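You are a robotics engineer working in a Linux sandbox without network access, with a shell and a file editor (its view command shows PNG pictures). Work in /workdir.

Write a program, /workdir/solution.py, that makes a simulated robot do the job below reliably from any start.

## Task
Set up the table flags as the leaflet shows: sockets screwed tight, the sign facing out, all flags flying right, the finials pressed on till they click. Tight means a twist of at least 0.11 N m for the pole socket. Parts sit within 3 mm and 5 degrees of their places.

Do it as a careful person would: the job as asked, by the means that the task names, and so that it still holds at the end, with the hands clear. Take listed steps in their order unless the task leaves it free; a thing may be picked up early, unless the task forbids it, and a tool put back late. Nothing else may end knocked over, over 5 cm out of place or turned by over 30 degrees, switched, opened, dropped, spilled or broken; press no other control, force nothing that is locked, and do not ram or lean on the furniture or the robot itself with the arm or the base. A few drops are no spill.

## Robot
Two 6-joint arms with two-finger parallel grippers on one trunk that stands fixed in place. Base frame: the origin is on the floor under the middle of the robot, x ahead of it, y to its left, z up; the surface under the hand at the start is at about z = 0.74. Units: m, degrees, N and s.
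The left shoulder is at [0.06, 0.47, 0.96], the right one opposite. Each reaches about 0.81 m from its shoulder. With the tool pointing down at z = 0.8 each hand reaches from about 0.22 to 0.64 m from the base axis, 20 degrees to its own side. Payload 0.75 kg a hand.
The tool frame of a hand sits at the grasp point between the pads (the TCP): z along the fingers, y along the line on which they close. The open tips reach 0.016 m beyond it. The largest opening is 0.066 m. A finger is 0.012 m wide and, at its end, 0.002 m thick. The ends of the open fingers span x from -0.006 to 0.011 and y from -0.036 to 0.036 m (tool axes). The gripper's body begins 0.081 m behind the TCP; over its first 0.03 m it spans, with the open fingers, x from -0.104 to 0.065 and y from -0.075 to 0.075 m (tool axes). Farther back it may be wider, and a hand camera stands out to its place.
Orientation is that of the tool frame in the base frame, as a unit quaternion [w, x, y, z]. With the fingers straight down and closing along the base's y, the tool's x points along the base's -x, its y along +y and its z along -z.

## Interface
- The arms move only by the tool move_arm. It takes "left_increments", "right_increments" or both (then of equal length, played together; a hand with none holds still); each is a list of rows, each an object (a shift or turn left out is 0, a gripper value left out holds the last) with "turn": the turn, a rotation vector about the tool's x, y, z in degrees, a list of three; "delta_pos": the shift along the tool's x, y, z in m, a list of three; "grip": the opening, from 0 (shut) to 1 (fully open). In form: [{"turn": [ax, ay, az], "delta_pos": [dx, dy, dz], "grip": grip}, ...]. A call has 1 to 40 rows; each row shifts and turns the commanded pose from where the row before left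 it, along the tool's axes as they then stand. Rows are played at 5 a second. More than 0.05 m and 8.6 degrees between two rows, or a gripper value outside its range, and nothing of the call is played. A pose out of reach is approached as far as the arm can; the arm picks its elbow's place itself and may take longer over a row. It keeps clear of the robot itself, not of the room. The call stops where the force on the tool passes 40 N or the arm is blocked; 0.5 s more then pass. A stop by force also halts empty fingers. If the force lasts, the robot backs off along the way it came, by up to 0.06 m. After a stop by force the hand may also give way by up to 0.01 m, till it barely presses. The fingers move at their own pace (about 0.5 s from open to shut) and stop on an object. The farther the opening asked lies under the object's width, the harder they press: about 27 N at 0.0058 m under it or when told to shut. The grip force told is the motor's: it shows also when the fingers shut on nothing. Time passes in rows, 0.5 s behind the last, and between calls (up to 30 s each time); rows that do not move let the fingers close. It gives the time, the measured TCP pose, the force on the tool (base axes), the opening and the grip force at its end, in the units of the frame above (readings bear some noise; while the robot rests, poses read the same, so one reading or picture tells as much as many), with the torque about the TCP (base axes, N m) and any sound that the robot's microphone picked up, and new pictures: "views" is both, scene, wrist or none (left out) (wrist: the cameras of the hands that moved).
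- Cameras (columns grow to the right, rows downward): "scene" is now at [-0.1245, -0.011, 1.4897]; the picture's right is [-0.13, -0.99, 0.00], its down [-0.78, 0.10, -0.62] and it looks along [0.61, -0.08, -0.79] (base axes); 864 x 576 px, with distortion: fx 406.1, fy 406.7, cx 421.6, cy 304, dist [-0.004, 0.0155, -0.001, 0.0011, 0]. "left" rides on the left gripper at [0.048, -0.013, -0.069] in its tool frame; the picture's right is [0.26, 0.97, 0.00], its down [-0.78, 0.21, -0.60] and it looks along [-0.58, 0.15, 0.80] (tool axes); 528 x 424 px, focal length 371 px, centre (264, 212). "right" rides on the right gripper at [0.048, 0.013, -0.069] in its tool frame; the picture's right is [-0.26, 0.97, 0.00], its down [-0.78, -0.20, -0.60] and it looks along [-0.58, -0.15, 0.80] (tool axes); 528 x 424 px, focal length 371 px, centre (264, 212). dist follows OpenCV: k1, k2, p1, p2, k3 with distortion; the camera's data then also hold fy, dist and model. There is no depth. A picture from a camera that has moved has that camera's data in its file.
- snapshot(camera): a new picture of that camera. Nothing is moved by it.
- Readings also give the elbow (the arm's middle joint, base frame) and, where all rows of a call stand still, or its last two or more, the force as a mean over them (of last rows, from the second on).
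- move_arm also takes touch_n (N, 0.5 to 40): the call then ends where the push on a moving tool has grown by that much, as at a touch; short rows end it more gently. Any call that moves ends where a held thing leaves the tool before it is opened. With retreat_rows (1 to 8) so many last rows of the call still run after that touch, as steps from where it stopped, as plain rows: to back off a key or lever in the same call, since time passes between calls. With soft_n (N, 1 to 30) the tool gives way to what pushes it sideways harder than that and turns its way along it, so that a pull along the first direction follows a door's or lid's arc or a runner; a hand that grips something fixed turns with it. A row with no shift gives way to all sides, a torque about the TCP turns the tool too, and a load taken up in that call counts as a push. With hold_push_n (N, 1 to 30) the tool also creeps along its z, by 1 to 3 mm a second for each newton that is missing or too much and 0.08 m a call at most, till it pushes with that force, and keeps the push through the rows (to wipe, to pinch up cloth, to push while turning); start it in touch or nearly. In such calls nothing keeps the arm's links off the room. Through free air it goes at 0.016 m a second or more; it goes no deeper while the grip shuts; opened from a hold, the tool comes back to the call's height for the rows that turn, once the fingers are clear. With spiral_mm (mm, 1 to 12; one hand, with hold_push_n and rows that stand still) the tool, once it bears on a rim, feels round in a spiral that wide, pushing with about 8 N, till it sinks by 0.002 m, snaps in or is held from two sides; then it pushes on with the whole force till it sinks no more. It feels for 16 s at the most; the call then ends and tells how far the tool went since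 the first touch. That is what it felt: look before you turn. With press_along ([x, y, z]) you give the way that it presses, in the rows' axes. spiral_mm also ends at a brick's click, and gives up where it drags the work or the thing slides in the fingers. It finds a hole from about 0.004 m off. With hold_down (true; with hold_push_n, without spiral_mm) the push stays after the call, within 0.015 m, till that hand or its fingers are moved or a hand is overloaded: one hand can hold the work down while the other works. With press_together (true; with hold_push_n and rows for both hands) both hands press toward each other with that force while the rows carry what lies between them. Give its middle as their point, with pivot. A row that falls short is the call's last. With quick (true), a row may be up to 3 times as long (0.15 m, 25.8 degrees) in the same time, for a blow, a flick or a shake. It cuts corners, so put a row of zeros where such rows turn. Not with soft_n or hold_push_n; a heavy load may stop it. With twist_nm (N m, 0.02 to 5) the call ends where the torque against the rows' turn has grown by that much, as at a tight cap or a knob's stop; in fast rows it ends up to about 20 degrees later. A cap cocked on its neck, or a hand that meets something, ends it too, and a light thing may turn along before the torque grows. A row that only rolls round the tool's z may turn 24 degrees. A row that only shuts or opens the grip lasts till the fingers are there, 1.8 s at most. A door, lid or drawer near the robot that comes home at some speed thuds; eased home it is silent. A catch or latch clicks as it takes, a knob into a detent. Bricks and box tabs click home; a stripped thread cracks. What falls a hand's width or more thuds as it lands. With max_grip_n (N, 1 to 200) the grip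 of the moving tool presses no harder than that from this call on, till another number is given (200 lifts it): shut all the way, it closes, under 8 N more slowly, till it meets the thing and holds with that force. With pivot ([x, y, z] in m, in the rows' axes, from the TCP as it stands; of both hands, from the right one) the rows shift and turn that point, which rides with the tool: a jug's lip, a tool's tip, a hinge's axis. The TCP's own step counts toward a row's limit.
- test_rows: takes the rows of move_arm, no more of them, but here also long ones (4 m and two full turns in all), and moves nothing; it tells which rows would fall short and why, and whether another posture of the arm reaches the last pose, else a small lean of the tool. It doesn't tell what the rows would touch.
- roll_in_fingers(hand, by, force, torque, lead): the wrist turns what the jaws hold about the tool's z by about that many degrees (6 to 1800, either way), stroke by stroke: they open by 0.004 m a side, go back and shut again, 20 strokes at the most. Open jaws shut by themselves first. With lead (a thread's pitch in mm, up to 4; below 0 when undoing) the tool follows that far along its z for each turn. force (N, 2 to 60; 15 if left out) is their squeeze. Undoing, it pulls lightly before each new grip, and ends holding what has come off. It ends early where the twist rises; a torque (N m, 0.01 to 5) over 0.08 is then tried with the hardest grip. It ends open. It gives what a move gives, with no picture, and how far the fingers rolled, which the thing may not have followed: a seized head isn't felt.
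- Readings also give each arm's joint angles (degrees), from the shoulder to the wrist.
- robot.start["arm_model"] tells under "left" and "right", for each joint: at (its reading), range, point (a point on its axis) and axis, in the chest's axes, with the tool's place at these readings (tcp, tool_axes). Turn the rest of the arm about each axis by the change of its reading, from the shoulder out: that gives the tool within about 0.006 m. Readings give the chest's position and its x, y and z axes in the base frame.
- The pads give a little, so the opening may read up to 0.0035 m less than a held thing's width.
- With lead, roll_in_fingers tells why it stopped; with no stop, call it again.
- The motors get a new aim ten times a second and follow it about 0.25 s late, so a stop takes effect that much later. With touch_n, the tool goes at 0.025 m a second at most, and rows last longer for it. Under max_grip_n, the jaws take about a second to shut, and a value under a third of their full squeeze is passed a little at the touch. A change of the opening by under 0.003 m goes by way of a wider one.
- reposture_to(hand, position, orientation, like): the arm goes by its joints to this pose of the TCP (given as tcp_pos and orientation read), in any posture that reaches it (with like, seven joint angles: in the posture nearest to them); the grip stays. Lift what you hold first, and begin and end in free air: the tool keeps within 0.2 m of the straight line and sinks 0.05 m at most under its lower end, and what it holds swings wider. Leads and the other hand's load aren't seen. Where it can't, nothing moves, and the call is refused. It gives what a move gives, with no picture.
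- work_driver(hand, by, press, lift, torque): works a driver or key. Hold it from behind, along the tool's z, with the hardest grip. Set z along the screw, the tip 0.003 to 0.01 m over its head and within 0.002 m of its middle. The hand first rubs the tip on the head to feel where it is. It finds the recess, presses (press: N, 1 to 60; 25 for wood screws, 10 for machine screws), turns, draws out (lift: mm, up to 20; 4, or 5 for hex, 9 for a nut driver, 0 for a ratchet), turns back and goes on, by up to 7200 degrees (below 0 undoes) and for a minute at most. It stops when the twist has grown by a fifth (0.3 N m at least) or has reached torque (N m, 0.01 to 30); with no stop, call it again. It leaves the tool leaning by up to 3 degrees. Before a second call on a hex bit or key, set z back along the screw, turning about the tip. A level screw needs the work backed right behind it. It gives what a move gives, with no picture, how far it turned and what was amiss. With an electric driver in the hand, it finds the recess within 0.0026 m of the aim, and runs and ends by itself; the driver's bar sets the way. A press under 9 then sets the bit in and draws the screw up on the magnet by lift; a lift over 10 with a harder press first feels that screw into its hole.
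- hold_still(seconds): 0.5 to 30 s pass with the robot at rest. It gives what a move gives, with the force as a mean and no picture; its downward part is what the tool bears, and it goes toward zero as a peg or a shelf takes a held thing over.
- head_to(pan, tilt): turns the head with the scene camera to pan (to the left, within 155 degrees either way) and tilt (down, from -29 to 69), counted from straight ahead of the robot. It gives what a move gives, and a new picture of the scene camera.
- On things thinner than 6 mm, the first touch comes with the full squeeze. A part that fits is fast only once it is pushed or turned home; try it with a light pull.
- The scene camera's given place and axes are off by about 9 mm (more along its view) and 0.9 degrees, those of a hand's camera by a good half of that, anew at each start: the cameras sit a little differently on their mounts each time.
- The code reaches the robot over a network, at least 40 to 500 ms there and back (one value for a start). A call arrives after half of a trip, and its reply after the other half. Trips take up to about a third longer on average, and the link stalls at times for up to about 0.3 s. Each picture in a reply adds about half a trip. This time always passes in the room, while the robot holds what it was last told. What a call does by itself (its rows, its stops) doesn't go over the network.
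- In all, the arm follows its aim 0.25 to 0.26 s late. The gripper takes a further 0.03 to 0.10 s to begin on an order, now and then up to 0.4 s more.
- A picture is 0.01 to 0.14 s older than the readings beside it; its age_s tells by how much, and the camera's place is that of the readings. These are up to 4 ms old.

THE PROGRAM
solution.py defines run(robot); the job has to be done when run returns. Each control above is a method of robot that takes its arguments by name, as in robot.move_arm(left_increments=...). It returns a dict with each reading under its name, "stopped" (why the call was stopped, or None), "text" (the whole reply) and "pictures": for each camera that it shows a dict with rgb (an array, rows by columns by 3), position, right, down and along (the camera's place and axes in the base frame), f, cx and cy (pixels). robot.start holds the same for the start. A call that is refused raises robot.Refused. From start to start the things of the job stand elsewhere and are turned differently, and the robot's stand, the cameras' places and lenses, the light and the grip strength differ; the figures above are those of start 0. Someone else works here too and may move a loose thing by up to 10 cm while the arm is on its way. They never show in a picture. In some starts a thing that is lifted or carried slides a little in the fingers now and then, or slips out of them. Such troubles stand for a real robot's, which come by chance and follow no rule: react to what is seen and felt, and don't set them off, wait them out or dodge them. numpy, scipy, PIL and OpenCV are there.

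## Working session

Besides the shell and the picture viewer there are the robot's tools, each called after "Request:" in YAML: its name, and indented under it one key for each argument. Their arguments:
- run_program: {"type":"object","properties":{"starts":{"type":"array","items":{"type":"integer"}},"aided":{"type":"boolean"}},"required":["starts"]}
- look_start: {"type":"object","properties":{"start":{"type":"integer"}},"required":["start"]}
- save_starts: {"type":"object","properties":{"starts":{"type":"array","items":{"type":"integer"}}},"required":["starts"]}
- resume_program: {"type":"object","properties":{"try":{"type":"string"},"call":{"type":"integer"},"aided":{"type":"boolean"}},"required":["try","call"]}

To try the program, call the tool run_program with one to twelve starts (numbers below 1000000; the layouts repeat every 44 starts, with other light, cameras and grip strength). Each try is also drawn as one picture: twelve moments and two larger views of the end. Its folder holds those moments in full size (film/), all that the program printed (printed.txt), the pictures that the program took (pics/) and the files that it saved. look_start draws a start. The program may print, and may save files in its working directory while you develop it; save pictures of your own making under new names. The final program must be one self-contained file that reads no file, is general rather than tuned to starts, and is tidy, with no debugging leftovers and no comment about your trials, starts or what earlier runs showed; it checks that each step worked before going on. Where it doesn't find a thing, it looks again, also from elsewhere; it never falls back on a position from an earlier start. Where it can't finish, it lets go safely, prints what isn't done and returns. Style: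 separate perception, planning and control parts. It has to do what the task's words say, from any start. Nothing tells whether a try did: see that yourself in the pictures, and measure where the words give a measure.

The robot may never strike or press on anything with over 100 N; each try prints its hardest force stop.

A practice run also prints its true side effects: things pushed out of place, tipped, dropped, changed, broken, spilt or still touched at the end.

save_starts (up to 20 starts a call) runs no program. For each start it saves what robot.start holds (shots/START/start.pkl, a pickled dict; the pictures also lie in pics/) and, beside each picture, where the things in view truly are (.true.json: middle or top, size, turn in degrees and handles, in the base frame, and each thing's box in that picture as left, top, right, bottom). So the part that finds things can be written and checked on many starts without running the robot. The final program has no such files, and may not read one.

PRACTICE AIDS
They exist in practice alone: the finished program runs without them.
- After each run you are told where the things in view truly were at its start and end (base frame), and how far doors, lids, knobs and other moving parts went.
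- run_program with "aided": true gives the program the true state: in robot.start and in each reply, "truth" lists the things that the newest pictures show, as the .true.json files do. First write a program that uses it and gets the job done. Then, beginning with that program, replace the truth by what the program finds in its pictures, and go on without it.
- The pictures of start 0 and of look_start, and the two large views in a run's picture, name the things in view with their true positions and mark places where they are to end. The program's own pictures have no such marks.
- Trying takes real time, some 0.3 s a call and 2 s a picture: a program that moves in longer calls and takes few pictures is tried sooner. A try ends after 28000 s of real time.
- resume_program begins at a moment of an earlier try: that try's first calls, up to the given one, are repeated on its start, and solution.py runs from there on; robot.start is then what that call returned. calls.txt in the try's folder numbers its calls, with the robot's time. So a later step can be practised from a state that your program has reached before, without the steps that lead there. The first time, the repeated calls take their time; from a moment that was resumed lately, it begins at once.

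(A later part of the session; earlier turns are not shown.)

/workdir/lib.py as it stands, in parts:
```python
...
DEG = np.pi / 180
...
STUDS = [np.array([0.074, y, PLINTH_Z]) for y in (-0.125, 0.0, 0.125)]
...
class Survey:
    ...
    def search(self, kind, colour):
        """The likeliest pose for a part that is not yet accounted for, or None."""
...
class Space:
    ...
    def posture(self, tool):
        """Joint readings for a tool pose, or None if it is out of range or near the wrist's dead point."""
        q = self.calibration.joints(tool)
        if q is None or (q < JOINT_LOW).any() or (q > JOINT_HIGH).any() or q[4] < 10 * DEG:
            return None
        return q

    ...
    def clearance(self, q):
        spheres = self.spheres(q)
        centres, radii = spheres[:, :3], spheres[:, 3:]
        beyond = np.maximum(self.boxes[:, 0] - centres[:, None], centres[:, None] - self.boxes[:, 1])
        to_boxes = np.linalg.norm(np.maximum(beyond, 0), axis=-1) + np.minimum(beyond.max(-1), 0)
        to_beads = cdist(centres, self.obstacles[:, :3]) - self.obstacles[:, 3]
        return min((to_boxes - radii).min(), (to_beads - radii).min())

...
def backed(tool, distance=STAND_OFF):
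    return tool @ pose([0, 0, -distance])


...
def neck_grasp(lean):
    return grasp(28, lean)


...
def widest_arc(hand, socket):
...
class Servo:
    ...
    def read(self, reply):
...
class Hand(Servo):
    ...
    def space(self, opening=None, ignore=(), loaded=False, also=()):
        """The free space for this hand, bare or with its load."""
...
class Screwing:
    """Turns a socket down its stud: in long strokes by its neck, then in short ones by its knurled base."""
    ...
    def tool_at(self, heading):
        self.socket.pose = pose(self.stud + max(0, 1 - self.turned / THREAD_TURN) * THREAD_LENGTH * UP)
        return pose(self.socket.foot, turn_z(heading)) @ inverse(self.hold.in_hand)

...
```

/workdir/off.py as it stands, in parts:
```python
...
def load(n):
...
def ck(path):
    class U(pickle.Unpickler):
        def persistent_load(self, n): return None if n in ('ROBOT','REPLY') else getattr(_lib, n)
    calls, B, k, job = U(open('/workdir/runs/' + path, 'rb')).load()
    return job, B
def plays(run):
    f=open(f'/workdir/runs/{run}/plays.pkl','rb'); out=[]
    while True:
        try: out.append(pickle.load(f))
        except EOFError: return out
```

```bash
cd /workdir; awk '/STEP putting the left flag/{p=1} /STEP pressing the right/{p=0} p' runs/031_start58/dev.txt | grep -v "sink" | cut -c1-210 | head -90
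```

```text
STEP putting the left flag on 832 1605.1
stock fl1 fi1 fi3 fi1 plinth []
plan flag 3.0 right [-176.7  -58.9  860. ]
r look 152 c840 sup 0.77/82 inn [-0.2  0.5 -0.2] 0.1
    find flag 0.90/277 moved [-0.6 -1.3  1.6] c [ -51.1 -320.   785.4] tilt 0.8 T [ -50 -318  784] -90 0
r look 153 c842 sup 0.91/55 inn [0.5 0.5 0.4] 0.0
    find flag 0.85/328 moved [ 0.2 -0.6 -0.4] c [ -50.9 -320.7  784.9] tilt 0.9 T [ -50 -318  784] -90 0
    opening 0.5 32.7
r look 154 c846 sup 0.00/0 inn [-0.1 -0.3 -0.3] 0.0 held 1.00/91 pad [  0.4 -82.3  57.3] c [ -51.4 -318.5  818.6] tilt 1.3 T [ -50 -318  817] -90 0
plan flag 2.9 right [-176.7  -58.9  860. ]
r look 155 c849 sup 1.00/1 inn [-0.2 -0.  -0.3] 0.1 held 0.99/91 pad [  0.4 -82.3  57.4] c [-196.1 -108.2  894.9] tilt 0.2 T [-195 -109  895] -110 1
l look 156 c852 sup 0.00/0 inn [-0.1  0.2  0.1] 0.0
    find flag 0.71/178 moved [2.7 5.2 0.7] c [-193.6 -103.3  895.2] tilt 0.6 T [-194 -107  897] -110 1
l look 157 c854 sup 0.00/0 inn [0.1 0.4 0.1] 0.0
    find flag 0.86/223 moved [0.1 0.4 0.1] c [-193.1 -103.2  895.1] tilt 0.8 T [-194 -107  897] -110 1
    opening 13.1 33.3
l look 158 c859 sup 0.00/0 inn [0.1 0.3 0.3] 0.2 held 0.85/200 pad [ 0.4 -0.1 45. ] c [-192.5 -103.8  894.8] tilt 1.1 T [-193 -108  898] -110 1
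plan flag 0.0 left False
l look 159 c864 sup 0.00/0 inn [-0.1 -0.  -0. ] 0.0 held 0.88/196 pad [ 0.5 -0.1 45.2] c [  76.3   73.9 1015.8] tilt 1.9 T [  78   72 1015] -90 1
l look 160 c867 sup 0.00/0 inn [-0.1  0.4 -0. ] 0.0 held 0.87/196 pad [ 0.5 -0.1 45.2] c [  76.8   73.9 1015.9] tilt 1.8 T [  78   72 1015] -90 1
    find pole 0.00/0 moved [0. 0. 0.] c [ 74. 125. 876.] tilt 0.0 T [ 73 124 876] -141 0
r look 161 c868 sup 0.00/0 inn [-0.3  0.1  0.1] 0.1
    find pole 0.95/120 moved [ 0.3 -2.1  0. ] c [ 74.  123.2 876. ] tilt 0.3 T [ 73 124 876] -141 0
    find flag 0.96/206 moved [-0.6 -1.9  0.3] c [  76.9   70.1 1015.4] tilt 1.4 T [  78   72 1015] -90 1
    aim step [ 0.3  1.8 -0.3] [-1.1 -1.   0.1] miss [ 2.4 -1.8 13.4] [-0.7  0.7  0.1] sd [1.8 0.7 0.4]
l look 162 c871 sup 0.00/0 inn [-0.2 -0.1  0. ] 0.0 held 0.85/197 pad [ 0.4 -0.1 45.2] c [  73.6   75.4 1010. ] tilt 1.6 T [  75   73 1009] -90 0
    find pole 0.00/0 moved [0. 0. 0.] c [ 74. 125. 876.] tilt 0.0 T [ 73 124 876] -141 0
r look 163 c872 sup 0.00/0 inn [-0.6  0.1  0.3] 0.1
    find pole 0.96/120 moved [ 0.3 -1.9  0.5] c [ 74.  123.4 876.5] tilt 0.3 T [ 73 124 876] -141 0
    find flag 0.95/207 moved [-0.4 -0.2  0.3] c [  73.6   71.4 1010. ] tilt 0.7 T [  75   73 1009] -90 0
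    aim step [ 0.2  0.1 -0.3] [ 0.  -0.2  0. ] miss [-0.4 -0.   7.9] [-0.4  0.4 -0.1] sd [1.6 0.6 0.4]
l look 164 c878 sup 0.00/0 inn [ 0.2 -0.   0.1] 0.0 held 0.86/196 pad [ 0.4  0.1 45. ] c [  74.2   75.3 1004.7] tilt 1.1 T [  75   73 1004] -90 1
    find pole 0.00/0 moved [0. 0. 0.] c [ 74. 125. 876.] tilt 0.0 T [ 73 124 876] -141 0
r look 165 c879 sup 0.00/0 inn [-0.2 -0.1  0.5] 0.1
    find pole 0.96/119 moved [ 1.2 -1.3  0.3] c [ 75.1 123.9 876.3] tilt 0.2 T [ 73 124 876] -141 0
    find flag 0.95/204 moved [-1.4 -0.6 -0.4] c [  74.3   71.3 1005. ] tilt 0.5 T [  75   73 1004] -90 1
    aim step [0.4 0.3 0.4] [-0.  -0.2  0. ] miss [-0.  -0.3  3.1] [-0.4  0.1 -0.1] sd [1.6 0.6 0.4]
    depth -0.4
l look 166 c887 sup 0.00/0 inn [-0.5  0.1 -0.2] 0.1 held 0.84/197 pad [ 0.4  0.1 45. ] c [  74.4   75.9 1006.2] tilt 1.6 T [  75   74 1006] -90 1
    find pole 0.00/0 moved [0. 0. 0.] c [ 74. 125. 876.] tilt 0.0 T [ 73 124 876] -141 0
r look 167 c888 sup 0.00/0 inn [ 0.2 -0.3  0.5] 0.1
    find pole 0.95/120 moved [ 0.4 -2.   0.4] c [ 74.2 123.2 876.4] tilt 0.2 T [ 73 124 876] -141 0
    find flag 0.95/206 moved [-0.3 -0.   1.3] c [  74.5   71.7 1007.4] tilt 0.4 T [  75   74 1007] -90 1
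    aim step [ 0.1 -0.  -1.2] [ 0.1 -0.2  0. ] miss [0.8 0.9 6.1] [ 0.3 -0.3 -0.5] sd [1.8 0.7 0.4]
l look 168 c891 sup 0.00/0 inn [-0.1 -0.  -0. ] 0.0 held 0.84/197 pad [ 0.5 -0.1 45.2] c [  73.7   75.5 1004. ] tilt 1.8 T [  74   73 1003] -91 1
    find pole 0.00/0 moved [0. 0. 0.] c [ 74. 125. 876.] tilt 0.0 T [ 73 124 876] -141 0
r look 169 c892 sup 0.00/0 inn [ 0.3 -0.1  0.3] 0.0
    find pole 0.96/120 moved [ 0.1 -2.1  0.3] c [ 73.7 123.1 876.3] tilt 0.3 T [ 73 124 876] -141 0
    find flag 0.94/206 moved [ 0.3 -0.1 -0.2] c [  73.6   71.  1004.1] tilt 0.2 T [  74   73 1004] -91 1
    aim step [-0.1  0.1  0.2] [ 0.  -0.1  0. ] miss [0.1 0.  2.7] [-0.1  0.1 -0.7] sd [1.6 0.6 0.4]
    depth -0.6
l look 170 c899 sup 0.00/0 inn [-0.4  0.1 -0.3] 0.1 held 0.83/197 pad [ 0.5 -0.3 45.3] c [  73.1   77.  1003.1] tilt 2.1 T [  74   75 1002] -91 2
    find pole 0.00/0 moved [0. 0. 0.] c [ 74. 125. 876.] tilt 0.0 T [ 73 124 876] -141 0
r look 171 c900 sup 0.00/0 inn [ 0.2 -0.1  0.4] 0.0
    find pole 0.93/122 moved [ 1.5 -1.8  0.2] c [ 75.4 123.6 876.2] tilt 0.3 T [ 73 124 876] -141 0
    find flag 0.94/207 moved [-1.4 -0.3  1.1] c [  73.4   72.6 1003.6] tilt 1.0 T [  74   75 1003] -91 2
    aim step [ 0.6 -0.  -1. ] [-0.  0.  0.] miss [-0.7  1.8  3. ] [ 0.9 -0.4 -0.9] sd [1.6 0.6 0.4]
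l look 172 c904 sup 0.00/0 inn [-0.2  0.   0. ] 0.0 held 0.80/199 pad [ 0.4 -0.  45. ] c [  75.3   75.7 1002.1] tilt 1.6 T [  76   73 1002] -91 1
    find pole 0.00/0 moved [0. 0. 0.] c [ 74. 125. 876.] tilt 0.0 T [ 73 124 876] -141 0
r look 173 c905 sup 0.00/0 inn [ 0.2 -0.   0.4] 0.0
    find pole 0.91/121 moved [ 1.4 -1.7  0.1] c [ 75.4 123.7 876.1] tilt 0.2 T [ 73 124 876] -141 0
    find flag 0.95/203 moved [-0.7 -0.5  0.1] c [  75.7   71.4 1003.2] tilt 0.4 T [  76   73 1003] -91 1
    aim step [ 0.2  0.3 -0. ] [0. 0. 0.] miss [0.9 0.  2.1] [ 0.3 -0.2 -0.8] sd [1.7 0.6 0.5]
    depth -1.1
l look 174 c912 sup 0.00/0 inn [-0.8 -0.1 -0.6] 0.1 held 0.80/199 pad [ 0.4  0.1 44.8] c [  74.    77.1 1005.5] tilt 2.5 T [  75   75 1006] -91 2
    find pole 0.00/0 moved [0. 0. 0.] c [ 74. 125. 876.] tilt 0.0 T [ 73 124 876] -141 0
r look 175 c913 sup 0.00/0 inn [ 0.2 -0.1  0.2] 0.0
    find pole 0.96/123 moved [-0.  -2.1  0.3] c [ 73.7 123.1 876.3] tilt 0.3 T [ 73 124 876] -141 0
    find flag 0.94/208 moved [1.1 0.8 0.7] c [  74.4   72.8 1006.9] tilt 1.0 T [  75   75 1006] -91 2
    aim step [-0.6 -0.6 -0.8] [ 0. -0. -0.] miss [0.6 2.3 6.5] [ 1.2 -0.2 -0.9] sd [1.8 0.7 0.4]
l look 176 c916 sup 0.00/0 inn [-0.1 -0.  -0. ] 0.0 held 0.80/196 pad [ 0.4  0.  45.1] c [  72.8   75.  1005.5] tilt 1.9 T [  74   73 1004] -91 1
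    find pole 0.00/0 moved [0. 0. 0.] c [ 74. 125. 876.] tilt 0.0 T [ 73 124 876] -141 0
r look 177 c917 sup 0.00/0 inn [-0.1 -0.  -0.1] 0.0
    find pole 0.93/125 moved [ 1.3 -1.5  0.5] c [ 75.2 123.8 876.5] tilt 0.2 T [ 73 124 876] -141 0
    find flag 0.94/206 moved [-0.9 -0.5 -0.4] c [  73.1   70.9 1005.3] tilt 0.3 T [  74   73 1004] -91 1
    aim step [0.4 0.4 0.5] [-0.   0.1  0. ] miss [-1.1 -0.7  3.5] [-0.1  0.1 -1.1] sd [1.7 0.7 0.4]
    depth 82.8
l look 178 c930 sup 0.00/0 inn [-0.2 -0.1  0. ] 0.0 held 0.79/196 pad [ 0.5 -0.3 45.2] c [ 72.6  74.6 918.2] tilt 1.5 T [ 72  72 917] -90 1
l look 179 c933 sup 0.00/0 inn [ 0.1 -0.2 -0.2] 0.1
    find flag 0.63/193 moved [-0.8  0.4 -0.3] c [ 68.6  72.2 917.5] tilt 1.7 T [ 73  69 916] -90 3
  seated flag [-0.8  0.4  0.7] [ 1.5 -0.9 -4.4]
```

```bash
cd /workdir; cat > t.py <<'EOF'
import glob,re,sys
for d in sorted(glob.glob('runs/028_*')+glob.glob('runs/031_*')):
    txt=open(d+'/dev.txt').read()
    for blk in txt.split('STEP ')[1:]:
        name=blk.split('\n')[0]
        if 'flag on' in name:
            L=blk.split('\n')
            pads=[re.search(r'pad \[(.*?)\]',l).group(1) for l in L if ' pad [' in l]
            # holder's find pole
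            hs=[re.search(r'find pole (\S+)',L[i+1]).group(1) for i,l in enumerate(L[:-1]) if ' held ' in l and 'find pole' in L[i+1]]
            side=[l[0] for l in L if ' held ' in l]
            print(d[5:],name.split()[2],side[-1] if side else '',' '.join(pads[-1].split()) if pads else '',hs[:3],'tries',sum(l.startswith('    depth') for l in L))
EOF
python3 t.py
```

```text
028_start11 right r 1. 2.8 57.7 ['0.97/30', '0.95/23', '0.96/30'] tries 1
028_start11 middle r 1.3 2.4 59. ['0.81/20', '0.61/15', '0.70/12'] tries 1
028_start11 left r 0.8 1.4 59.2 ['1.00/4', '1.00/3', '1.00/4'] tries 1
028_start14 right r 0.7 1.5 60.6 ['0.00/0', '0.00/0', '0.00/0'] tries 1
028_start14 middle l -1.1 1.6 29.9 ['0.66/23', '0.87/44', '0.92/40'] tries 1
028_start14 left l 0.3 0.8 43.6 ['0.00/0', '0.00/0', '0.00/0'] tries 1
028_start16 right r 0.9 1.2 57.6 ['0.87/7', '0.99/7', '1.00/6'] tries 1
028_start16 middle r 0.7 0. 60.5 ['0.00/0', '0.00/0', '0.00/0'] tries 1
028_start16 left r 0.4 -1.9 61.7 ['0.00/0', '0.00/0', '0.00/0'] tries 1
028_start29 right r 0.1 -0.5 58.9 ['0.00/0', '0.00/0', '0.00/0'] tries 1
028_start29 middle l -1. 1.3 30.2 ['0.71/20', '0.79/33', '0.86/31'] tries 1
028_start29 left l 0.3 1.3 42.2 ['0.00/0', '0.00/0'] tries 1
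028_start43 right r 0.5 -0.3 58.6 ['0.00/0', '0.00/0'] tries 1
028_start43 middle l 0. 0.9 33.5 ['0.00/0', '0.78/13', '0.65/13'] tries 1
028_start43 left l 0.8 0.9 41.3 ['0.00/0', '0.00/0', '0.00/0'] tries 1
028_start5 right r 0.8 3.3 61.6 ['0.00/0', '0.50/2', '0.75/3'] tries 1
028_start5 middle r 1.2 2.5 57.8 [] tries 0
028_start5 middle   [] tries 0
028_start5 middle   [] tries 0
028_start5 middle   [] tries 0
028_start5 middle r 1.4 3. 57.3 [] tries 0
028_start6 right r 0.5 -0.5 60.2 ['0.00/0', '0.00/0', '0.00/0'] tries 1
028_start6 middle l -1.4 2.1 29.9 ['0.90/38', '0.95/52', '0.94/51'] tries 1
028_start6 left l -0. 3.1 42.8 ['0.00/0', '0.72/15'] tries 1
028_start8 right r 0.1 -0.3 59.6 ['0.00/0', '0.00/0'] tries 1
028_start8 middle l -1.4 1.9 33.5 ['0.00/0', '0.00/0', '0.00/0'] tries 1
028_start8 left l 0.6 -1.1 48.1 ['0.00/0', '0.00/0', '0.00/0'] tries 1
031_start49 right r 0.8 0.6 58.4 ['0.00/0', '0.00/0', '0.00/0'] tries 1
031_start49 middle r 0.6 -0.7 62.7 ['0.00/0', '0.00/0', '0.00/0'] tries 1
031_start49 left l 1. -1.5 33.1 ['0.00/0', '0.74/4', '0.82/5'] tries 1
031_start50 right r 1.3 0.8 61.4 ['0.00/0', '0.00/0', '0.00/0'] tries 1
031_start50 middle r 0.9 -1.1 62.7 ['0.00/0', '0.00/0', '0.00/0'] tries 1
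031_start50 left l 0.2 1.5 43.6 ['0.00/0', '0.00/0', '0.00/0'] tries 6
031_start50 left l 0.2 1.4 43.6 ['0.00/0', '0.00/0', '0.00/0'] tries 6
031_start50 left l 0.2 2. 43.2 ['0.00/0', '0.00/0', '0.00/0'] tries 1
031_start58 right r 1. 2.7 66.2 ['0.00/0', '0.00/0', '0.00/0'] tries 1
031_start58 middle l -1.4 2.1 30.2 ['0.88/28', '0.89/46', '0.95/41'] tries 1
031_start58 left l 0.5 -0.3 45.2 ['0.00/0', '0.00/0', '0.00/0'] tries 4
031_start65 right r 1. 2.3 58.4 ['0.95/37', '0.96/40', '0.94/41'] tries 1
031_start65 middle r 0.8 -1.4 62.6 ['0.00/0', '0.00/0', '0.00/0'] tries 1
031_start65 left r 0.8 -0.6 60.3 ['0.00/0', '1.00/1', '0.27/7'] tries 1
031_start70 right r 0.9 0.7 60.6 ['0.95/5', '0.56/4', '0.63/5'] tries 1
031_start70 middle l -1.3 1.9 29.3 ['0.00/0', '0.84/27', '0.91/27'] tries 1
031_start70 left l 0.1 -0.3 30.7 ['0.00/0', '0.60/19', '0.97/16'] tries 1
031_start75 right r 1. 1.8 58.8 ['0.99/5', '0.99/5'] tries 1
031_start75 middle r 0.6 -0.4 62.3 ['0.00/0', '0.00/0'] tries 1
031_start75 left l 0.6 -0.4 44.3 ['0.00/0', '0.00/0'] tries 1
031_start85 right r 0.6 0.9 59.5 ['0.00/0', '0.00/0', '0.00/0'] tries 1
031_start85 middle r 0.5 -1. 61.6 ['0.00/0', '0.00/0', '0.00/0'] tries 1
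031_start85 left l 1.5 5.3 41.6 ['0.00/0', '0.00/0', '1.00/1'] tries 6
031_start85 left l 1.5 5.3 41.5 ['0.00/0', '0.00/0', '0.97/2'] tries 1
031_start87 right r 0.9 0.2 59.6 ['0.00/0', '0.00/0', '0.00/0'] tries 1
031_start87 middle r 0.7 -0.8 62.6 ['0.00/0', '0.00/0', '0.00/0'] tries 1
031_start87 left l 0.5 2.2 44. ['0.00/0', '0.00/0'] tries 1
```

```bash
cd /workdir; awk '/STEP putting the left flag/{p=1} /STEP pressing the right/{p=0} p' runs/031_start50/dev.txt | grep -B3 -E "^    depth|SETBACK" | grep -v "sink" | cut -c1-170 | head -40;  awk '/STEP putting the left flag/{p=1} /STEP pressing the right/{p=0} p' runs/031_start50/dev.txt | grep -v sink | grep -B3 -E "^    depth" | cut -c1-170 | head -64
```

```text
    depth -1.0
--
    depth -1.1
--
    depth -0.7
--
    depth -1.2
--
    depth -0.6
--
    depth -0.6
SETBACK the flag does not go onto the pole
--
    depth -1.3
--
    depth -1.0
--
    depth -1.4
--
    depth -0.7
--
    depth -1.3
--
    depth -1.1
SETBACK the flag does not go onto the pole
--
    depth 81.5
    find pole 0.91/112 moved [ 0.3 -0.3  0.6] c [ 74.2 124.7 876.6] tilt 0.0 T [ 73 124 876] -159 0
    find flag 0.90/242 moved [-1.2 -0.3  0.1] c [  74.6   72.8 1004.9] tilt 1.0 T [  78   74 1003] -90 1
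    aim step [0.4 0.1 0. ] [ 0.1 -0.3  0. ] miss [-0.5  0.4  2.8] [-0.5  0.4  0.1] sd [1.6 0.4 0.4]
    depth -1.0
--
    find pole 0.90/112 moved [ 0.4 -0.5  0.7] c [ 74.4 124.5 876.7] tilt 0.1 T [ 73 124 876] -160 0
    find flag 0.86/248 moved [-0.5  0.2  0.4] c [  75.    72.4 1003.4] tilt 0.6 T [  78   73 1002] -91 2
    aim step [ 0.2 -0.2 -0.3] [-0.  -0.1 -0. ] miss [0.1 0.3 1.6] [ 0.   0.4 -0.5] sd [1.6 0.4 0.4]
    depth -1.1
--
    find pole 0.89/116 moved [ 0.4 -0.6  0.6] c [ 74.3 124.6 876.6] tilt 0.1 T [ 73 124 876] -160 0
    find flag 0.88/240 moved [-0.2 -0.1 -0.4] c [  76.    72.4 1003.2] tilt 0.2 T [  79   73 1002] -91 3
    aim step [0.1 0.  0.3] [-0.2 -0.1 -0. ] miss [1.5 0.2 1.8] [ 0.2 -0.  -1. ] sd [1.7 0.4 0.3]
    depth -0.7
--
    find pole 0.91/113 moved [ 0.6 -0.9  0.6] c [ 74.5 123.9 876.6] tilt 0.1 T [ 74 124 876] -160 0
    find flag 0.89/242 moved [-0.2  0.8 -0.3] c [  73.3   71.7 1002.8] tilt 0.7 T [  76   73 1001] -92 2
    aim step [ 0.2 -0.8  0.2] [ 0.3 -0.1 -0. ] miss [-1.5  0.1  0.8] [-0.5  0.4 -1.5] sd [1.8 0.5 0.4]
    depth -1.2
--
    find pole 0.90/119 moved [ 0.4 -0.4  0.6] c [ 74.3 124.8 876.6] tilt 0.1 T [ 73 124 876] -160 0
    find flag 0.90/229 moved [ 0.2  0.2 -0.4] c [  73.2   74.1 1004.5] tilt 0.4 T [  76   75 1003] -93 3
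    aim step [-0.1 -0.1  0.3] [-0.  0. -0.] miss [-0.1  1.7  3. ] [ 0.2 -0.3 -2.2] sd [1.8 0.5 0.3]
    depth -0.6
--
    find pole 0.90/123 moved [ 0.4 -0.3  0.7] c [ 74.3 124.8 876.7] tilt 0.1 T [ 73 124 876] -160 0
    find flag 0.91/220 moved [-0.2 -0.   0.2] c [  73.    71.8 1005.8] tilt 0.5 T [  76   72 1004] -93 2
    aim step [ 0.1  0.  -0.2] [-0.  -0.1  0. ] miss [ 0.1 -0.7  3.8] [-0.3  0.3 -2.8] sd [1.8 0.5 0.3]
    depth -0.6
--
    find pole 0.80/108 moved [ 0.3 -0.2 -0. ] c [ 74.3 125.1 876. ] tilt 0.2 T [ 74 124 876] -160 0
    find flag 0.87/229 moved [-0.7  0.2  0.4] c [  74.3   73.1 1002.8] tilt 0.6 T [  76   73 1001] -90 1
    aim step [ 0.4 -0.3 -0.1] [-0.1 -0.1  0. ] miss [-0.4  0.5  2. ] [0.7 0.1 0.4] sd [1.7 0.7 0.7]
    depth -1.3
--
    find pole 0.83/115 moved [ 0.8 -0.2  0.8] c [ 74.7 125.2 876.8] tilt 0.2 T [ 74 124 876] -161 0
    find flag 0.87/217 moved [-0.   0.1  0.1] c [  75.    73.1 1005.7] tilt 0.6 T [  77   73 1004] -91 2
    aim step [ 0.  -0.1 -0.1] [ 0.  0. -0.] miss [0.5 0.1 3.9] [ 0.1 -0.6 -0.2] sd [1.6 0.7 0.4]
    depth -1.0
--
    find pole 0.82/116 moved [ 0.7 -0.2  0.6] c [ 74.7 125.1 876.6] tilt 0.2 T [ 74 124 876] -161 0
    find flag 0.87/218 moved [ 0.  -0.1 -0.2] c [  75.7   73.4 1004.4] tilt 0.5 T [  78   74 1003] -91 1
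    aim step [-0.   0.1  0.1] [-0.  0. -0.] miss [1.4 0.7 3.1] [ 0.3 -0.5 -0.6] sd [1.5 0.7 0.6]
    depth -1.4
--
    find pole 0.82/122 moved [ 0.2 -0.2  0.8] c [ 74.1 125.  876.8] tilt 0.1 T [ 74 124 876] -161 0
    find flag 0.88/215 moved [ 0.5 -0.  -0.2] c [  73.    73.  1005.8] tilt 0.5 T [  75   73 1004] -91 1
    aim step [-0.2  0.1  0.2] [0.1 0.  0. ] miss [-0.9 -0.1  3.5] [-0.3  0.1 -0.8] sd [1.6 0.7 0.4]
    depth -0.7
--
    find pole 0.81/115 moved [ 0.4 -0.4  0.1] c [ 74.4 124.9 876.1] tilt 0.2 T [ 74 124 876] -161 0
    find flag 0.87/223 moved [-0.3  0.3  0.8] c [  73.3   73.6 1002.6] tilt 0.6 T [  75   74 1001] -92 1
    aim step [-0.1 -0.5 -0.4] [-0.2  0.1  0. ] miss [0.1 1.3 1.5] [ 0.6 -0.1 -1.3] sd [1.4 0.6 0.6]
    depth -1.3
--
    find pole 0.83/125 moved [-0.5 -0.6  0.8] c [ 73.3 124.6 876.8] tilt 0.1 T [ 74 124 876] -162 0
    find flag 0.87/211 moved [ 0.4  0.6 -0.5] c [  73.6   72.1 1006.2] tilt 0.0 T [  76   73 1005] -92 1
    aim step [-0.1 -0.5  0.4] [-0.1 -0.   0. ] miss [ 0.9 -0.3  4.5] [-0.   0.1 -1.4] sd [1.4 0.6 0.4]
    depth -1.1
--
    find pole 0.77/115 moved [-0.3 -0.4 -0.3] c [ 73.5 124.7 875.7] tilt 0.2 T [ 74 124 876] -162 0
    find flag 0.92/238 moved [-0.5 -0.   0.7] c [  87.1   73.9 1004. ] tilt 1.0 T [  89   75 1003] -75 1
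    aim step [ 0.1 -0.2 -0.4] [-0.1  0.2  0. ] miss [0.2 0.4 3.5] [ 0.6 -0.3 15.2] sd [1.3 0.8 0.8]
    depth 81.5
```

```bash
cd /workdir; awk '/STEP pressing the left finial/{p=1} /STEP setting the right/{p=0} p' runs/031_start85/dev.txt | grep -v "sink" | cut -c1-200 | head -75
```

```text
STEP pressing the left finial on 1019 1853.2
stock fiL2 plinth []
l look 216 c1027 sup 1.00/3 inn [ 0.2 -0.1  0.9] 0.2
    identify finial 0.90/58 c [-166.   336.3  749.4] tilt 104.2 T [-171  334  751] -38 115
plan finial 12.3 left [-132.2  132.6  757.3]
l look 217 c1030 sup 0.00/0 inn [-0.2 -0.2 -0. ] 0.0
    find finial 0.56/75 moved [-1.7 -2.2  0.5] c [-167.6  334.1  749.6] tilt 105.0 T [-171  334  751] -38 115
l look 218 c1032 sup 0.00/0 inn [ 0.1 -0.   0.3] 0.1
    find finial 0.57/88 moved [ 0.4  0.2 -0.3] c [-167.2  334.3  749.3] tilt 105.1 T [-171  334  751] -38 115
    opening 15.2 29.9
l look 219 c1036 sup 0.00/0 inn [-0.2 -0.2 -0.2] 0.1 held 0.65/58 pad [-3.8  0.  19.2] c [-167.6  334.1  784.9] tilt 105.7 T [-171  334  786] -38 115
plan finial 0.0 left False
l look 220 c1040 sup 0.00/0 inn [-0.1 -0.   0.1] 0.0 held 0.77/60 pad [-3.6 -0.  18.7] c [ 75.1 119.4 991.3] tilt 11.7 T [ 72 119 990] -94 16
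l look 221 c1043 sup 0.00/0 inn [-0.8  0.2  0.4] 0.2 held 0.77/60 pad [-3.6 -0.  18.7] c [ 74.7 119.  990.6] tilt 12.1 T [ 71 119 990] -94 16
    find mast 0.77/57 moved [-0.3 -0.5  0.1] c [ 73.4  67.6 916.8] tilt 1.8 T [ 70  70 915] -92 3
    aim step [-0.9  0.4  0.8] [-0.7 -1.3 -0.2] miss [ 2.3  3.5 10.5] [   5.8   10.8 -109.7] sd [1.1 1.7 0.8]
r look 222 c1044 sup 0.00/0 inn [0.2 0.2 0.4] 0.0
    find mast 0.90/253 moved [-5.   2.9  1.1] c [ 67.3  70.1 916.2] tilt 3.3 T [ 70  70 915] -92 3
    find finial 0.86/52 moved [-0.9 -1.  -1.6] c [ 70.  118.  989.8] tilt 15.1 T [ 71 119 989] -94 16
    aim step [0.8 1.1 1.1] [-1.3  0.6  0.2] miss [1.4 2.1 9.5] [   7.3   11.7 -109.6] sd [0.4 0.2 0.2]
l look 223 c1048 sup 0.00/0 inn [0.1 0.1 0.1] 0.1 held 0.79/62 pad [-3.6  0.  18.8] c [ 72.8 119.9 987.3] tilt 0.9 T [ 70 120 987] -94 6
    find mast 0.80/61 moved [0.5 0.6 0.9] c [ 73.9  68.9 917.8] tilt 1.6 T [ 70  70 915] -92 3
    aim step [ 0.3 -0.  -0.3] [ 0.1 -0.6 -0. ] miss [-0.4  0.2  6.2] [  -0.8    0.5 -110. ] sd [0.5 0.8 0.3]
r look 224 c1049 sup 0.00/0 inn [-0.6  0.4  0. ] 0.1
    find mast 0.91/250 moved [-4.9  3.1  1.4] c [ 67.7  70.3 916.5] tilt 3.3 T [ 70  70 915] -92 3
    find finial 0.89/53 moved [ 0.7  0.1 -0.2] c [ 68.7 119.1 987.5] tilt 3.2 T [ 70 120 987] -94 6
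    aim step [ 0. -0.  0.] [ 0.1 -0.1 -0. ] miss [-0.4  0.2  6.1] [  -0.9    0.5 -110. ] sd [0.3 0.2 0.2]
l look 225 c1051 sup 0.00/0 inn [-0.1  0.  -0. ] 0.0 held 0.82/61 pad [-3.7  0.  18.8] c [ 72.7 119.8 983.7] tilt 1.3 T [ 69 120 983] -94 6
    find mast 0.77/61 moved [0.5 0.9 0.6] c [ 73.8  69.2 917.4] tilt 1.6 T [ 70  70 915] -92 3
    aim step [ 0.2  0.2 -0.4] [ 0.6 -0.1 -0. ] miss [-0.6  0.1  2.9] [  -0.9   -0.5 -109.9] sd [0.5 0.8 0.3]
r look 226 c1052 sup 0.00/0 inn [-0.   0.1  0.2] 0.0
    find mast 0.90/249 moved [-4.9  3.   1.4] c [ 67.2  70.2 916.5] tilt 3.3 T [ 70  70 915] -92 3
    find finial 0.87/53 moved [ 2.  -0.2 -0.4] c [ 70.1 119.  984. ] tilt 3.0 T [ 69 120 983] -94 6
    aim step [0.2 0.3 0.1] [-0.3  0.  -0.1] miss [-0.7 -0.2  2.8] [  -0.7   -0.1 -109.9] sd [0.3 0.2 0.2]
l look 227 c1057 sup 0.00/0 inn [ 0.2 -0.   0.1] 0.1 held 0.83/60 pad [-3.8  0.  18.9] c [ 73.2 119.7 984. ] tilt 2.2 T [ 70 120 983] -93 5
    find mast 0.82/73 moved [-0.1  0.5  0.5] c [ 73.6  68.7 917.2] tilt 1.6 T [ 70  70 915] -92 3
    aim step [ 0.   0.  -0.2] [ 0.5 -0.1 -0. ] miss [-0.1 -0.3  3.1] [  -1.2   -1.  -109.5] sd [0.5 0.8 0.3]
r look 228 c1058 sup 0.00/0 inn [0.  0.2 0.3] 0.1
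    find mast 0.91/252 moved [-5.1  3.1  1.3] c [ 67.7  70.3 916.4] tilt 3.3 T [ 70  70 915] -92 3
    find finial 0.84/52 moved [2.4 0.2 0.1] c [ 70.6 119.  984.7] tilt 2.4 T [ 70 120 984] -93 5
    aim step [-0.  -0.1 -0.1] [-0.2 -0.1 -0.1] miss [-0.  -0.3  3.2] [  -1.1   -0.8 -109.5] sd [0.3 0.2 0.2]
    depth -0.1
l look 229 c1066 sup 0.00/0 inn [ 0.4 -0.1  0.2] 0.1 held 0.81/60 pad [-3.8  0.  18.9] c [ 70.4 117.5 984. ] tilt 0.5 T [ 67 118 983] -94 6
    find mast 0.83/72 moved [-0.7  0.   0.6] c [ 72.5  68.3 917.5] tilt 1.7 T [ 68  71 915] -92 3
    aim step [-1.5  0.4 -0.1] [ 0.2 -0.5  0. ] miss [-1.1 -2.3  3. ] [   1.1    0.3 -110.4] sd [0.6 1.  0.4]
r look 230 c1067 sup 0.00/0 inn [ 0.3 -0.2  0.6] 0.0
    find mast 0.91/250 moved [-6.1  3.   1.1] c [ 66.3  70.3 916.4] tilt 3.2 T [ 68  71 915] -92 3
    find finial 0.90/53 moved [2.  0.4 0.2] c [ 68.  116.9 984.3] tilt 4.9 T [ 67 118 984] -94 6
    aim step [-0.2 -0.3 -0.2] [-0.6  0.1 -0.1] miss [-0.9 -2.   3.1] [   1.6    0.9 -110.4] sd [0.3 0.2 0.2]
l look 231 c1070 sup 0.00/0 inn [-0.1  0.  -0. ] 0.0 held 0.79/61 pad [-3.7  0.  18.8] c [ 71.8 119.9 983.8] tilt 1.1 T [ 69 120 983] -94 5
    find mast 0.81/75 moved [-1.   0.3  0.5] c [ 72.4  68.7 917.5] tilt 1.7 T [ 68  71 915] -92 3
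    aim step [-0.2  0.1  0.2] [ 0.2 -0.4 -0. ] miss [ 0.5 -0.   2.9] [  -0.7    0.3 -110.4] sd [0.4 0.7 0.3]
r look 232 c1071 sup 0.00/0 inn [ 0.2 -0.   0.4] 0.0
    find mast 0.92/248 moved [-5.9  3.   0.9] c [ 66.6  70.2 916.1] tilt 3.2 T [ 68  71 915] -92 3
    find finial 0.87/53 moved [ 1.8  0.  -0.3] c [ 69.6 119.  983.7] tilt 3.7 T [ 69 120 983] -94 6
    aim step [0.1 0.1 0.1] [-0.4  0.1 -0. ] miss [ 0.4 -0.1  2.8] [  -0.4    0.7 -110.4] sd [0.3 0.2 0.2]
   [call 1074 t=1945.7] heard: snap
    depth 7.9
   [call 1077 t=1949.5] left hand out of reach, approached as far as the arm can: row 4 (row 4: joint 2 at its end (1 is at the shoulder); short by 0.011 m and 0.0 degrees)
SETBACK the left arm was stopped: out of reach
   [call 1080 t=1952.9] left hand out of reach, approached as far as the arm can: row 2 (row 2: joint 2 at its end (1 is at the shoulder); short by 0.011 m and 0.0 degrees)
STEP pressing the left finial on 1088 1969.5
plan finial 0.2 left False
l look 233 c1091 sup 0.00/0 inn [0.  0.  0.1] 0.0
    find finial 0.81/72 moved [-1.6 -0.   0.1] c [ 70.3 120.1 973.1] tilt 0.3 T [ 69 121 973] -94 2
l look 234 c1093 sup 0.00/0 inn [-0.2  0.1  0.2] 0.1
    find finial 0.79/85 moved [-0.5 -0.5  0. ] c [ 69.9 119.5 973.1] tilt 0.5 T [ 69 121 973] -94 2
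    opening 15.0 30.0
l look 235 c1098 sup 0.00/0 inn [-0.1 -0.1 -0.1] 0.0 held 0.90/68 pad [ 0.1 -0.  19.6] c [  69.5  119.3 1005.3] tilt 1.6 T [  70  121 1005] -94 2
plan finial 0.0 left False
l look 236 c1102 sup 0.34/116 inn [ 0.1  0.  -0. ] 0.0 held 0.92/70 pad [-0.1  0.5 19.6] c [  72.1  117.  1000. ] tilt 3.9 T [ 71 117 999] -154 5
l look 237 c1105 sup 0.33/114 inn [ 0.5  0.2 -0.5] 0.1 held 0.92/70 pad [-0.1  0.4 19.7] c [  72.2  117.6 1000.1] tilt 4.1 T [ 72 118 999] -154 5
    find mast 0.25/153 moved [-2.7 -4.8  1.1] c [ 66.8  62.9 916.8] tilt 2.6 T [ 25  97 943] -150 5
r look 238 c1106 sup 0.00/0 inn [-0.5  0.1 -0.1] 0.1
    find mast 0.25/246 moved [ 4.4 -0.9  2.7] c [ 81.5  67.4 919.6] tilt 1.4 T [ 25  97 943] -150 5
```

```bash
cd /workdir; cat > t.py <<'EOF'
from off import *
r=load(0)[0]
for j in r.start['arm_model']['left']['joints']: print(j['range'])
for p in plays('031_start85'):
    if 1074<=p['call']<=1081: print(p['call'],p['side'],(p['q']/DEG).round(1),(p['aims'][-1]/DEG).round(1) if len(p['aims']) else '')
job,B=ck('031_start86/ck_4_295.pkl')
print(B)
s=job.fitted['socket',1]
for h in job.hands:
    a=widest_arc(h,s); print(h.side,a.merit,a.lean,a.low/DEG,a.high/DEG,a.outward/DEG, h.q/DEG)
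h=job.hands[1]; a=widest_arc(h,s)
sc=Screwing(s,STUDS[1]); sc.arc=a; sc.hold=neck_grasp(a.lean)
tool=sc.tool_at(a.outward)
sp=h.space(0.03)
for d in (0,0.018,0.045):
    q=sp.posture(backed(tool,d)); print(d,q is not None and q/DEG, q is not None and sp.clearance(q))
print('now',sp.clearance(h.q), h.tool[:3,3], h.opening)
print([(p.kind,p.foot) for p in job.parts])
EOF
python3 t.py; sed -n 140,166p runs/031_start86/dev.txt | grep -v sink | cut -c1-200
```

```text
    opening 17.8 30.8
r look 47 c272 sup 0.00/0 inn [-0.2  0.  -0.2] 0.1 held 0.78/152 pad [ 0.1  0.6 27.1] c [-125.4   94.3  801.4] tilt 1.3 T [-125   96  802] -155 0
plan socket 0.0 right False
r look 48 c276 sup 0.93/143 inn [0.1 0.4 0.8] 0.3 held 0.85/152 pad [ 0.   0.7 27.3] c [ 72.9  -1.1 809.7] tilt 0.7 T [ 73  -1 809] 145 2
r look 49 c279 sup 0.90/141 inn [1.5 0.9 1. ] 0.2 held 0.89/152 pad [ 0.   0.7 27.3] c [ 71.9  -0.8 808. ] tilt 0.7 T [ 72  -1 807] 145 2
    aim step [ 1.  -0.3  1.7] [ 0.  -0.1 -0. ] miss [-2.3 -1.   6. ] [ -0.7   0.2 -60.5] sd [0.4 0.9 0.4]
l look 50 c280 sup 0.77/233 inn [-0.2 -0.2 -0.2] 0.2
    find socket 0.92/59 moved [0.1 1.1 0.1] c [ 72.3   0.7 808. ] tilt 2.0 T [ 72  -1 807] 145 2
    aim step [-0.2 -0.4  0.2] [ 0.4 -0.5  0. ] miss [-2.1 -0.5  5.8] [ -1.3   0.4 -60.5] sd [0.2 0.5 0.2]
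r look 51 c284 sup 0.86/140 inn [0.2 0.5 0. ] 0.2 held 0.88/153 pad [ 0.   0.7 27.3] c [ 73.3  -0.6 803.7] tilt 0.6 T [ 74  -1 803] 145 1
    aim step [0.7 0.1 0. ] [-0.1  0.2  0. ] miss [-0.5 -0.5  1.7] [  0.1  -0.3 -61. ] sd [0.3 0.7 0.3]
l look 52 c285 sup 0.78/213 inn [-0.6  0.1  0.1] 0.1
    find socket 0.94/59 moved [0.  1.1 0.6] c [ 73.5   0.8 804.3] tilt 0.5 T [ 74  -1 803] 145 1
    aim step [-0.2 -0.1  0. ] [ 0.1 -0.1  0. ] miss [-0.3 -0.4  1.7] [ -0.   -0.2 -61. ] sd [0.2 0.4 0.2]
    depth 6.6
r look 53 c295 sup 0.95/200 inn [0.3 0.3 0.1] 0.1
    find socket 0.95/130 moved [-0.8 -0.2 -0. ] c [ 72.8  -0.3 796. ] tilt 1.0 T [ 73  -1 795] 145 0
  seated socket [-0.8 -0.2  1. ] [ 0.2 -1.   0.2]
STEP screwing the middle socket tight 295 476.8
arc right [-40.  40.] 50
SETBACK the right hand has no free wayTraceback (most recent call last):
  File "/workdir/t.py", line 3, in <module>
    for j in r.start['arm_model']['left']['joints']: print(j['range'])
             ~~~~~~~~~~~~~~~~~~~~~~~~~~~~^^^^^^^^^^
KeyError: 'joints'
```

```bash
cd /workdir; sed -i "s/^for j in r.start.*/print(str(r.start['arm_model']['left'])[:1500])/" t.py; python3 t.py
```

```text
{'at': [53.54, 24.96, 0.0, 60.99, 0.11, 95.38, 53.21], 'range': [[-175.0, 175.0], [-104.0, 70.0], [0.0, 0.0], [2.0, 178.0], [-175.0, 175.0], [-105.0, 126.0], [-175.0, 175.0]], 'point': [[0.06, 0.47, -0.0481], [0.06, 0.47, 0.0], [0.06, 0.47, 0.0], [0.1673, 0.3247, 0.2468], [0.2859, 0.1643, 0.2609], [0.3451, 0.084, 0.268], [0.3435, 0.0859, 0.1633]], 'axis': [[0.0, 0.0, -1.0], [0.8043, 0.5942, 0.0], [0.0, 0.0, 0.0], [0.8043, 0.5942, 0.0], [-0.5927, 0.8023, -0.0705], [0.8044, 0.5941, -0.0019], [0.0153, -0.0176, 0.9997]], 'slides': [False, False, False, False, False, False, False], 'tcp': [0.3421, 0.0876, 0.0683], 'tool_axes':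 [[-0.9999, 0.0051, 0.0146], [0.0053, 0.9998, 0.0176], [-0.0145, 0.0176, -0.9997]]}
1074 left [ 22.5  68.7  48.5 119.9 102.8  56.7] [ 22.5  68.1  48.2 120.  103.   56.3]
1075 left [ 22.5  68.7  48.4 119.9 102.8  56.7] [ 22.5  67.3  48.  120.3 102.9  56.7]
1076 left [ 22.5  68.7  48.4 119.9 102.8  56.7] 
1077 left [ 19.3  70.4  47.9 118.6 105.8  56.9] [ 18.2  71.5  45.  118.5 106.5  58. ]
1078 left [ 19.3  70.4  47.9 118.4 105.9  56.9] 
1080 left [ 18.4  70.5  47.9 117.9 106.8  56.9] [ 16.4  72.5  44.5 117.7 108.2  58.3]
[ 0.538 -0.05   0.   ]
left -inf 0.0 0.0 0.0 0.0 [ 32.198  45.228  64.958  36.293  40.864 -58.8  ]
right 0.7853981633974483 50 -2.068603685181306 77.93139631481868 37.93139631481869 [36.506 47.761 65.65   3.301 28.554 -2.9  ]
0 [36.688 54.369 65.586  4.129 11.414 -2.312] 0.0031273993588617913
0.018 False False
0.045 False False
now 0.025357934981071754 [ 0.049 -0.018  0.844] 0.0399
[('socket', array([ 0.074, -0.125,  0.771])), ('pole', array([0.1  , 0.23 , 0.749])), ('pole', array([0.1  , 0.292, 0.749])), ('pole', array([0.1  , 0.354, 0.749])), ('flag', array([ 0.027, -0.266,  0.749])), ('flag', array([ 0.102, -0.267,  0.749])), ('flag', array([-0.049, -0.267,  0.749])), ('sign', array([-0.083, -0.081,  0.749])), ('socket', array([-0.022,  0.341,  0.749])), ('socket', array([0.074, 0.   , 0.774])), ('finial', array([-0.153,  0.258,  0.74 ])), ('finial', array([-0.177,  0.171,  0.74 ])), ('finial', array([-0.069,  0.389,  0.749]))]
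```

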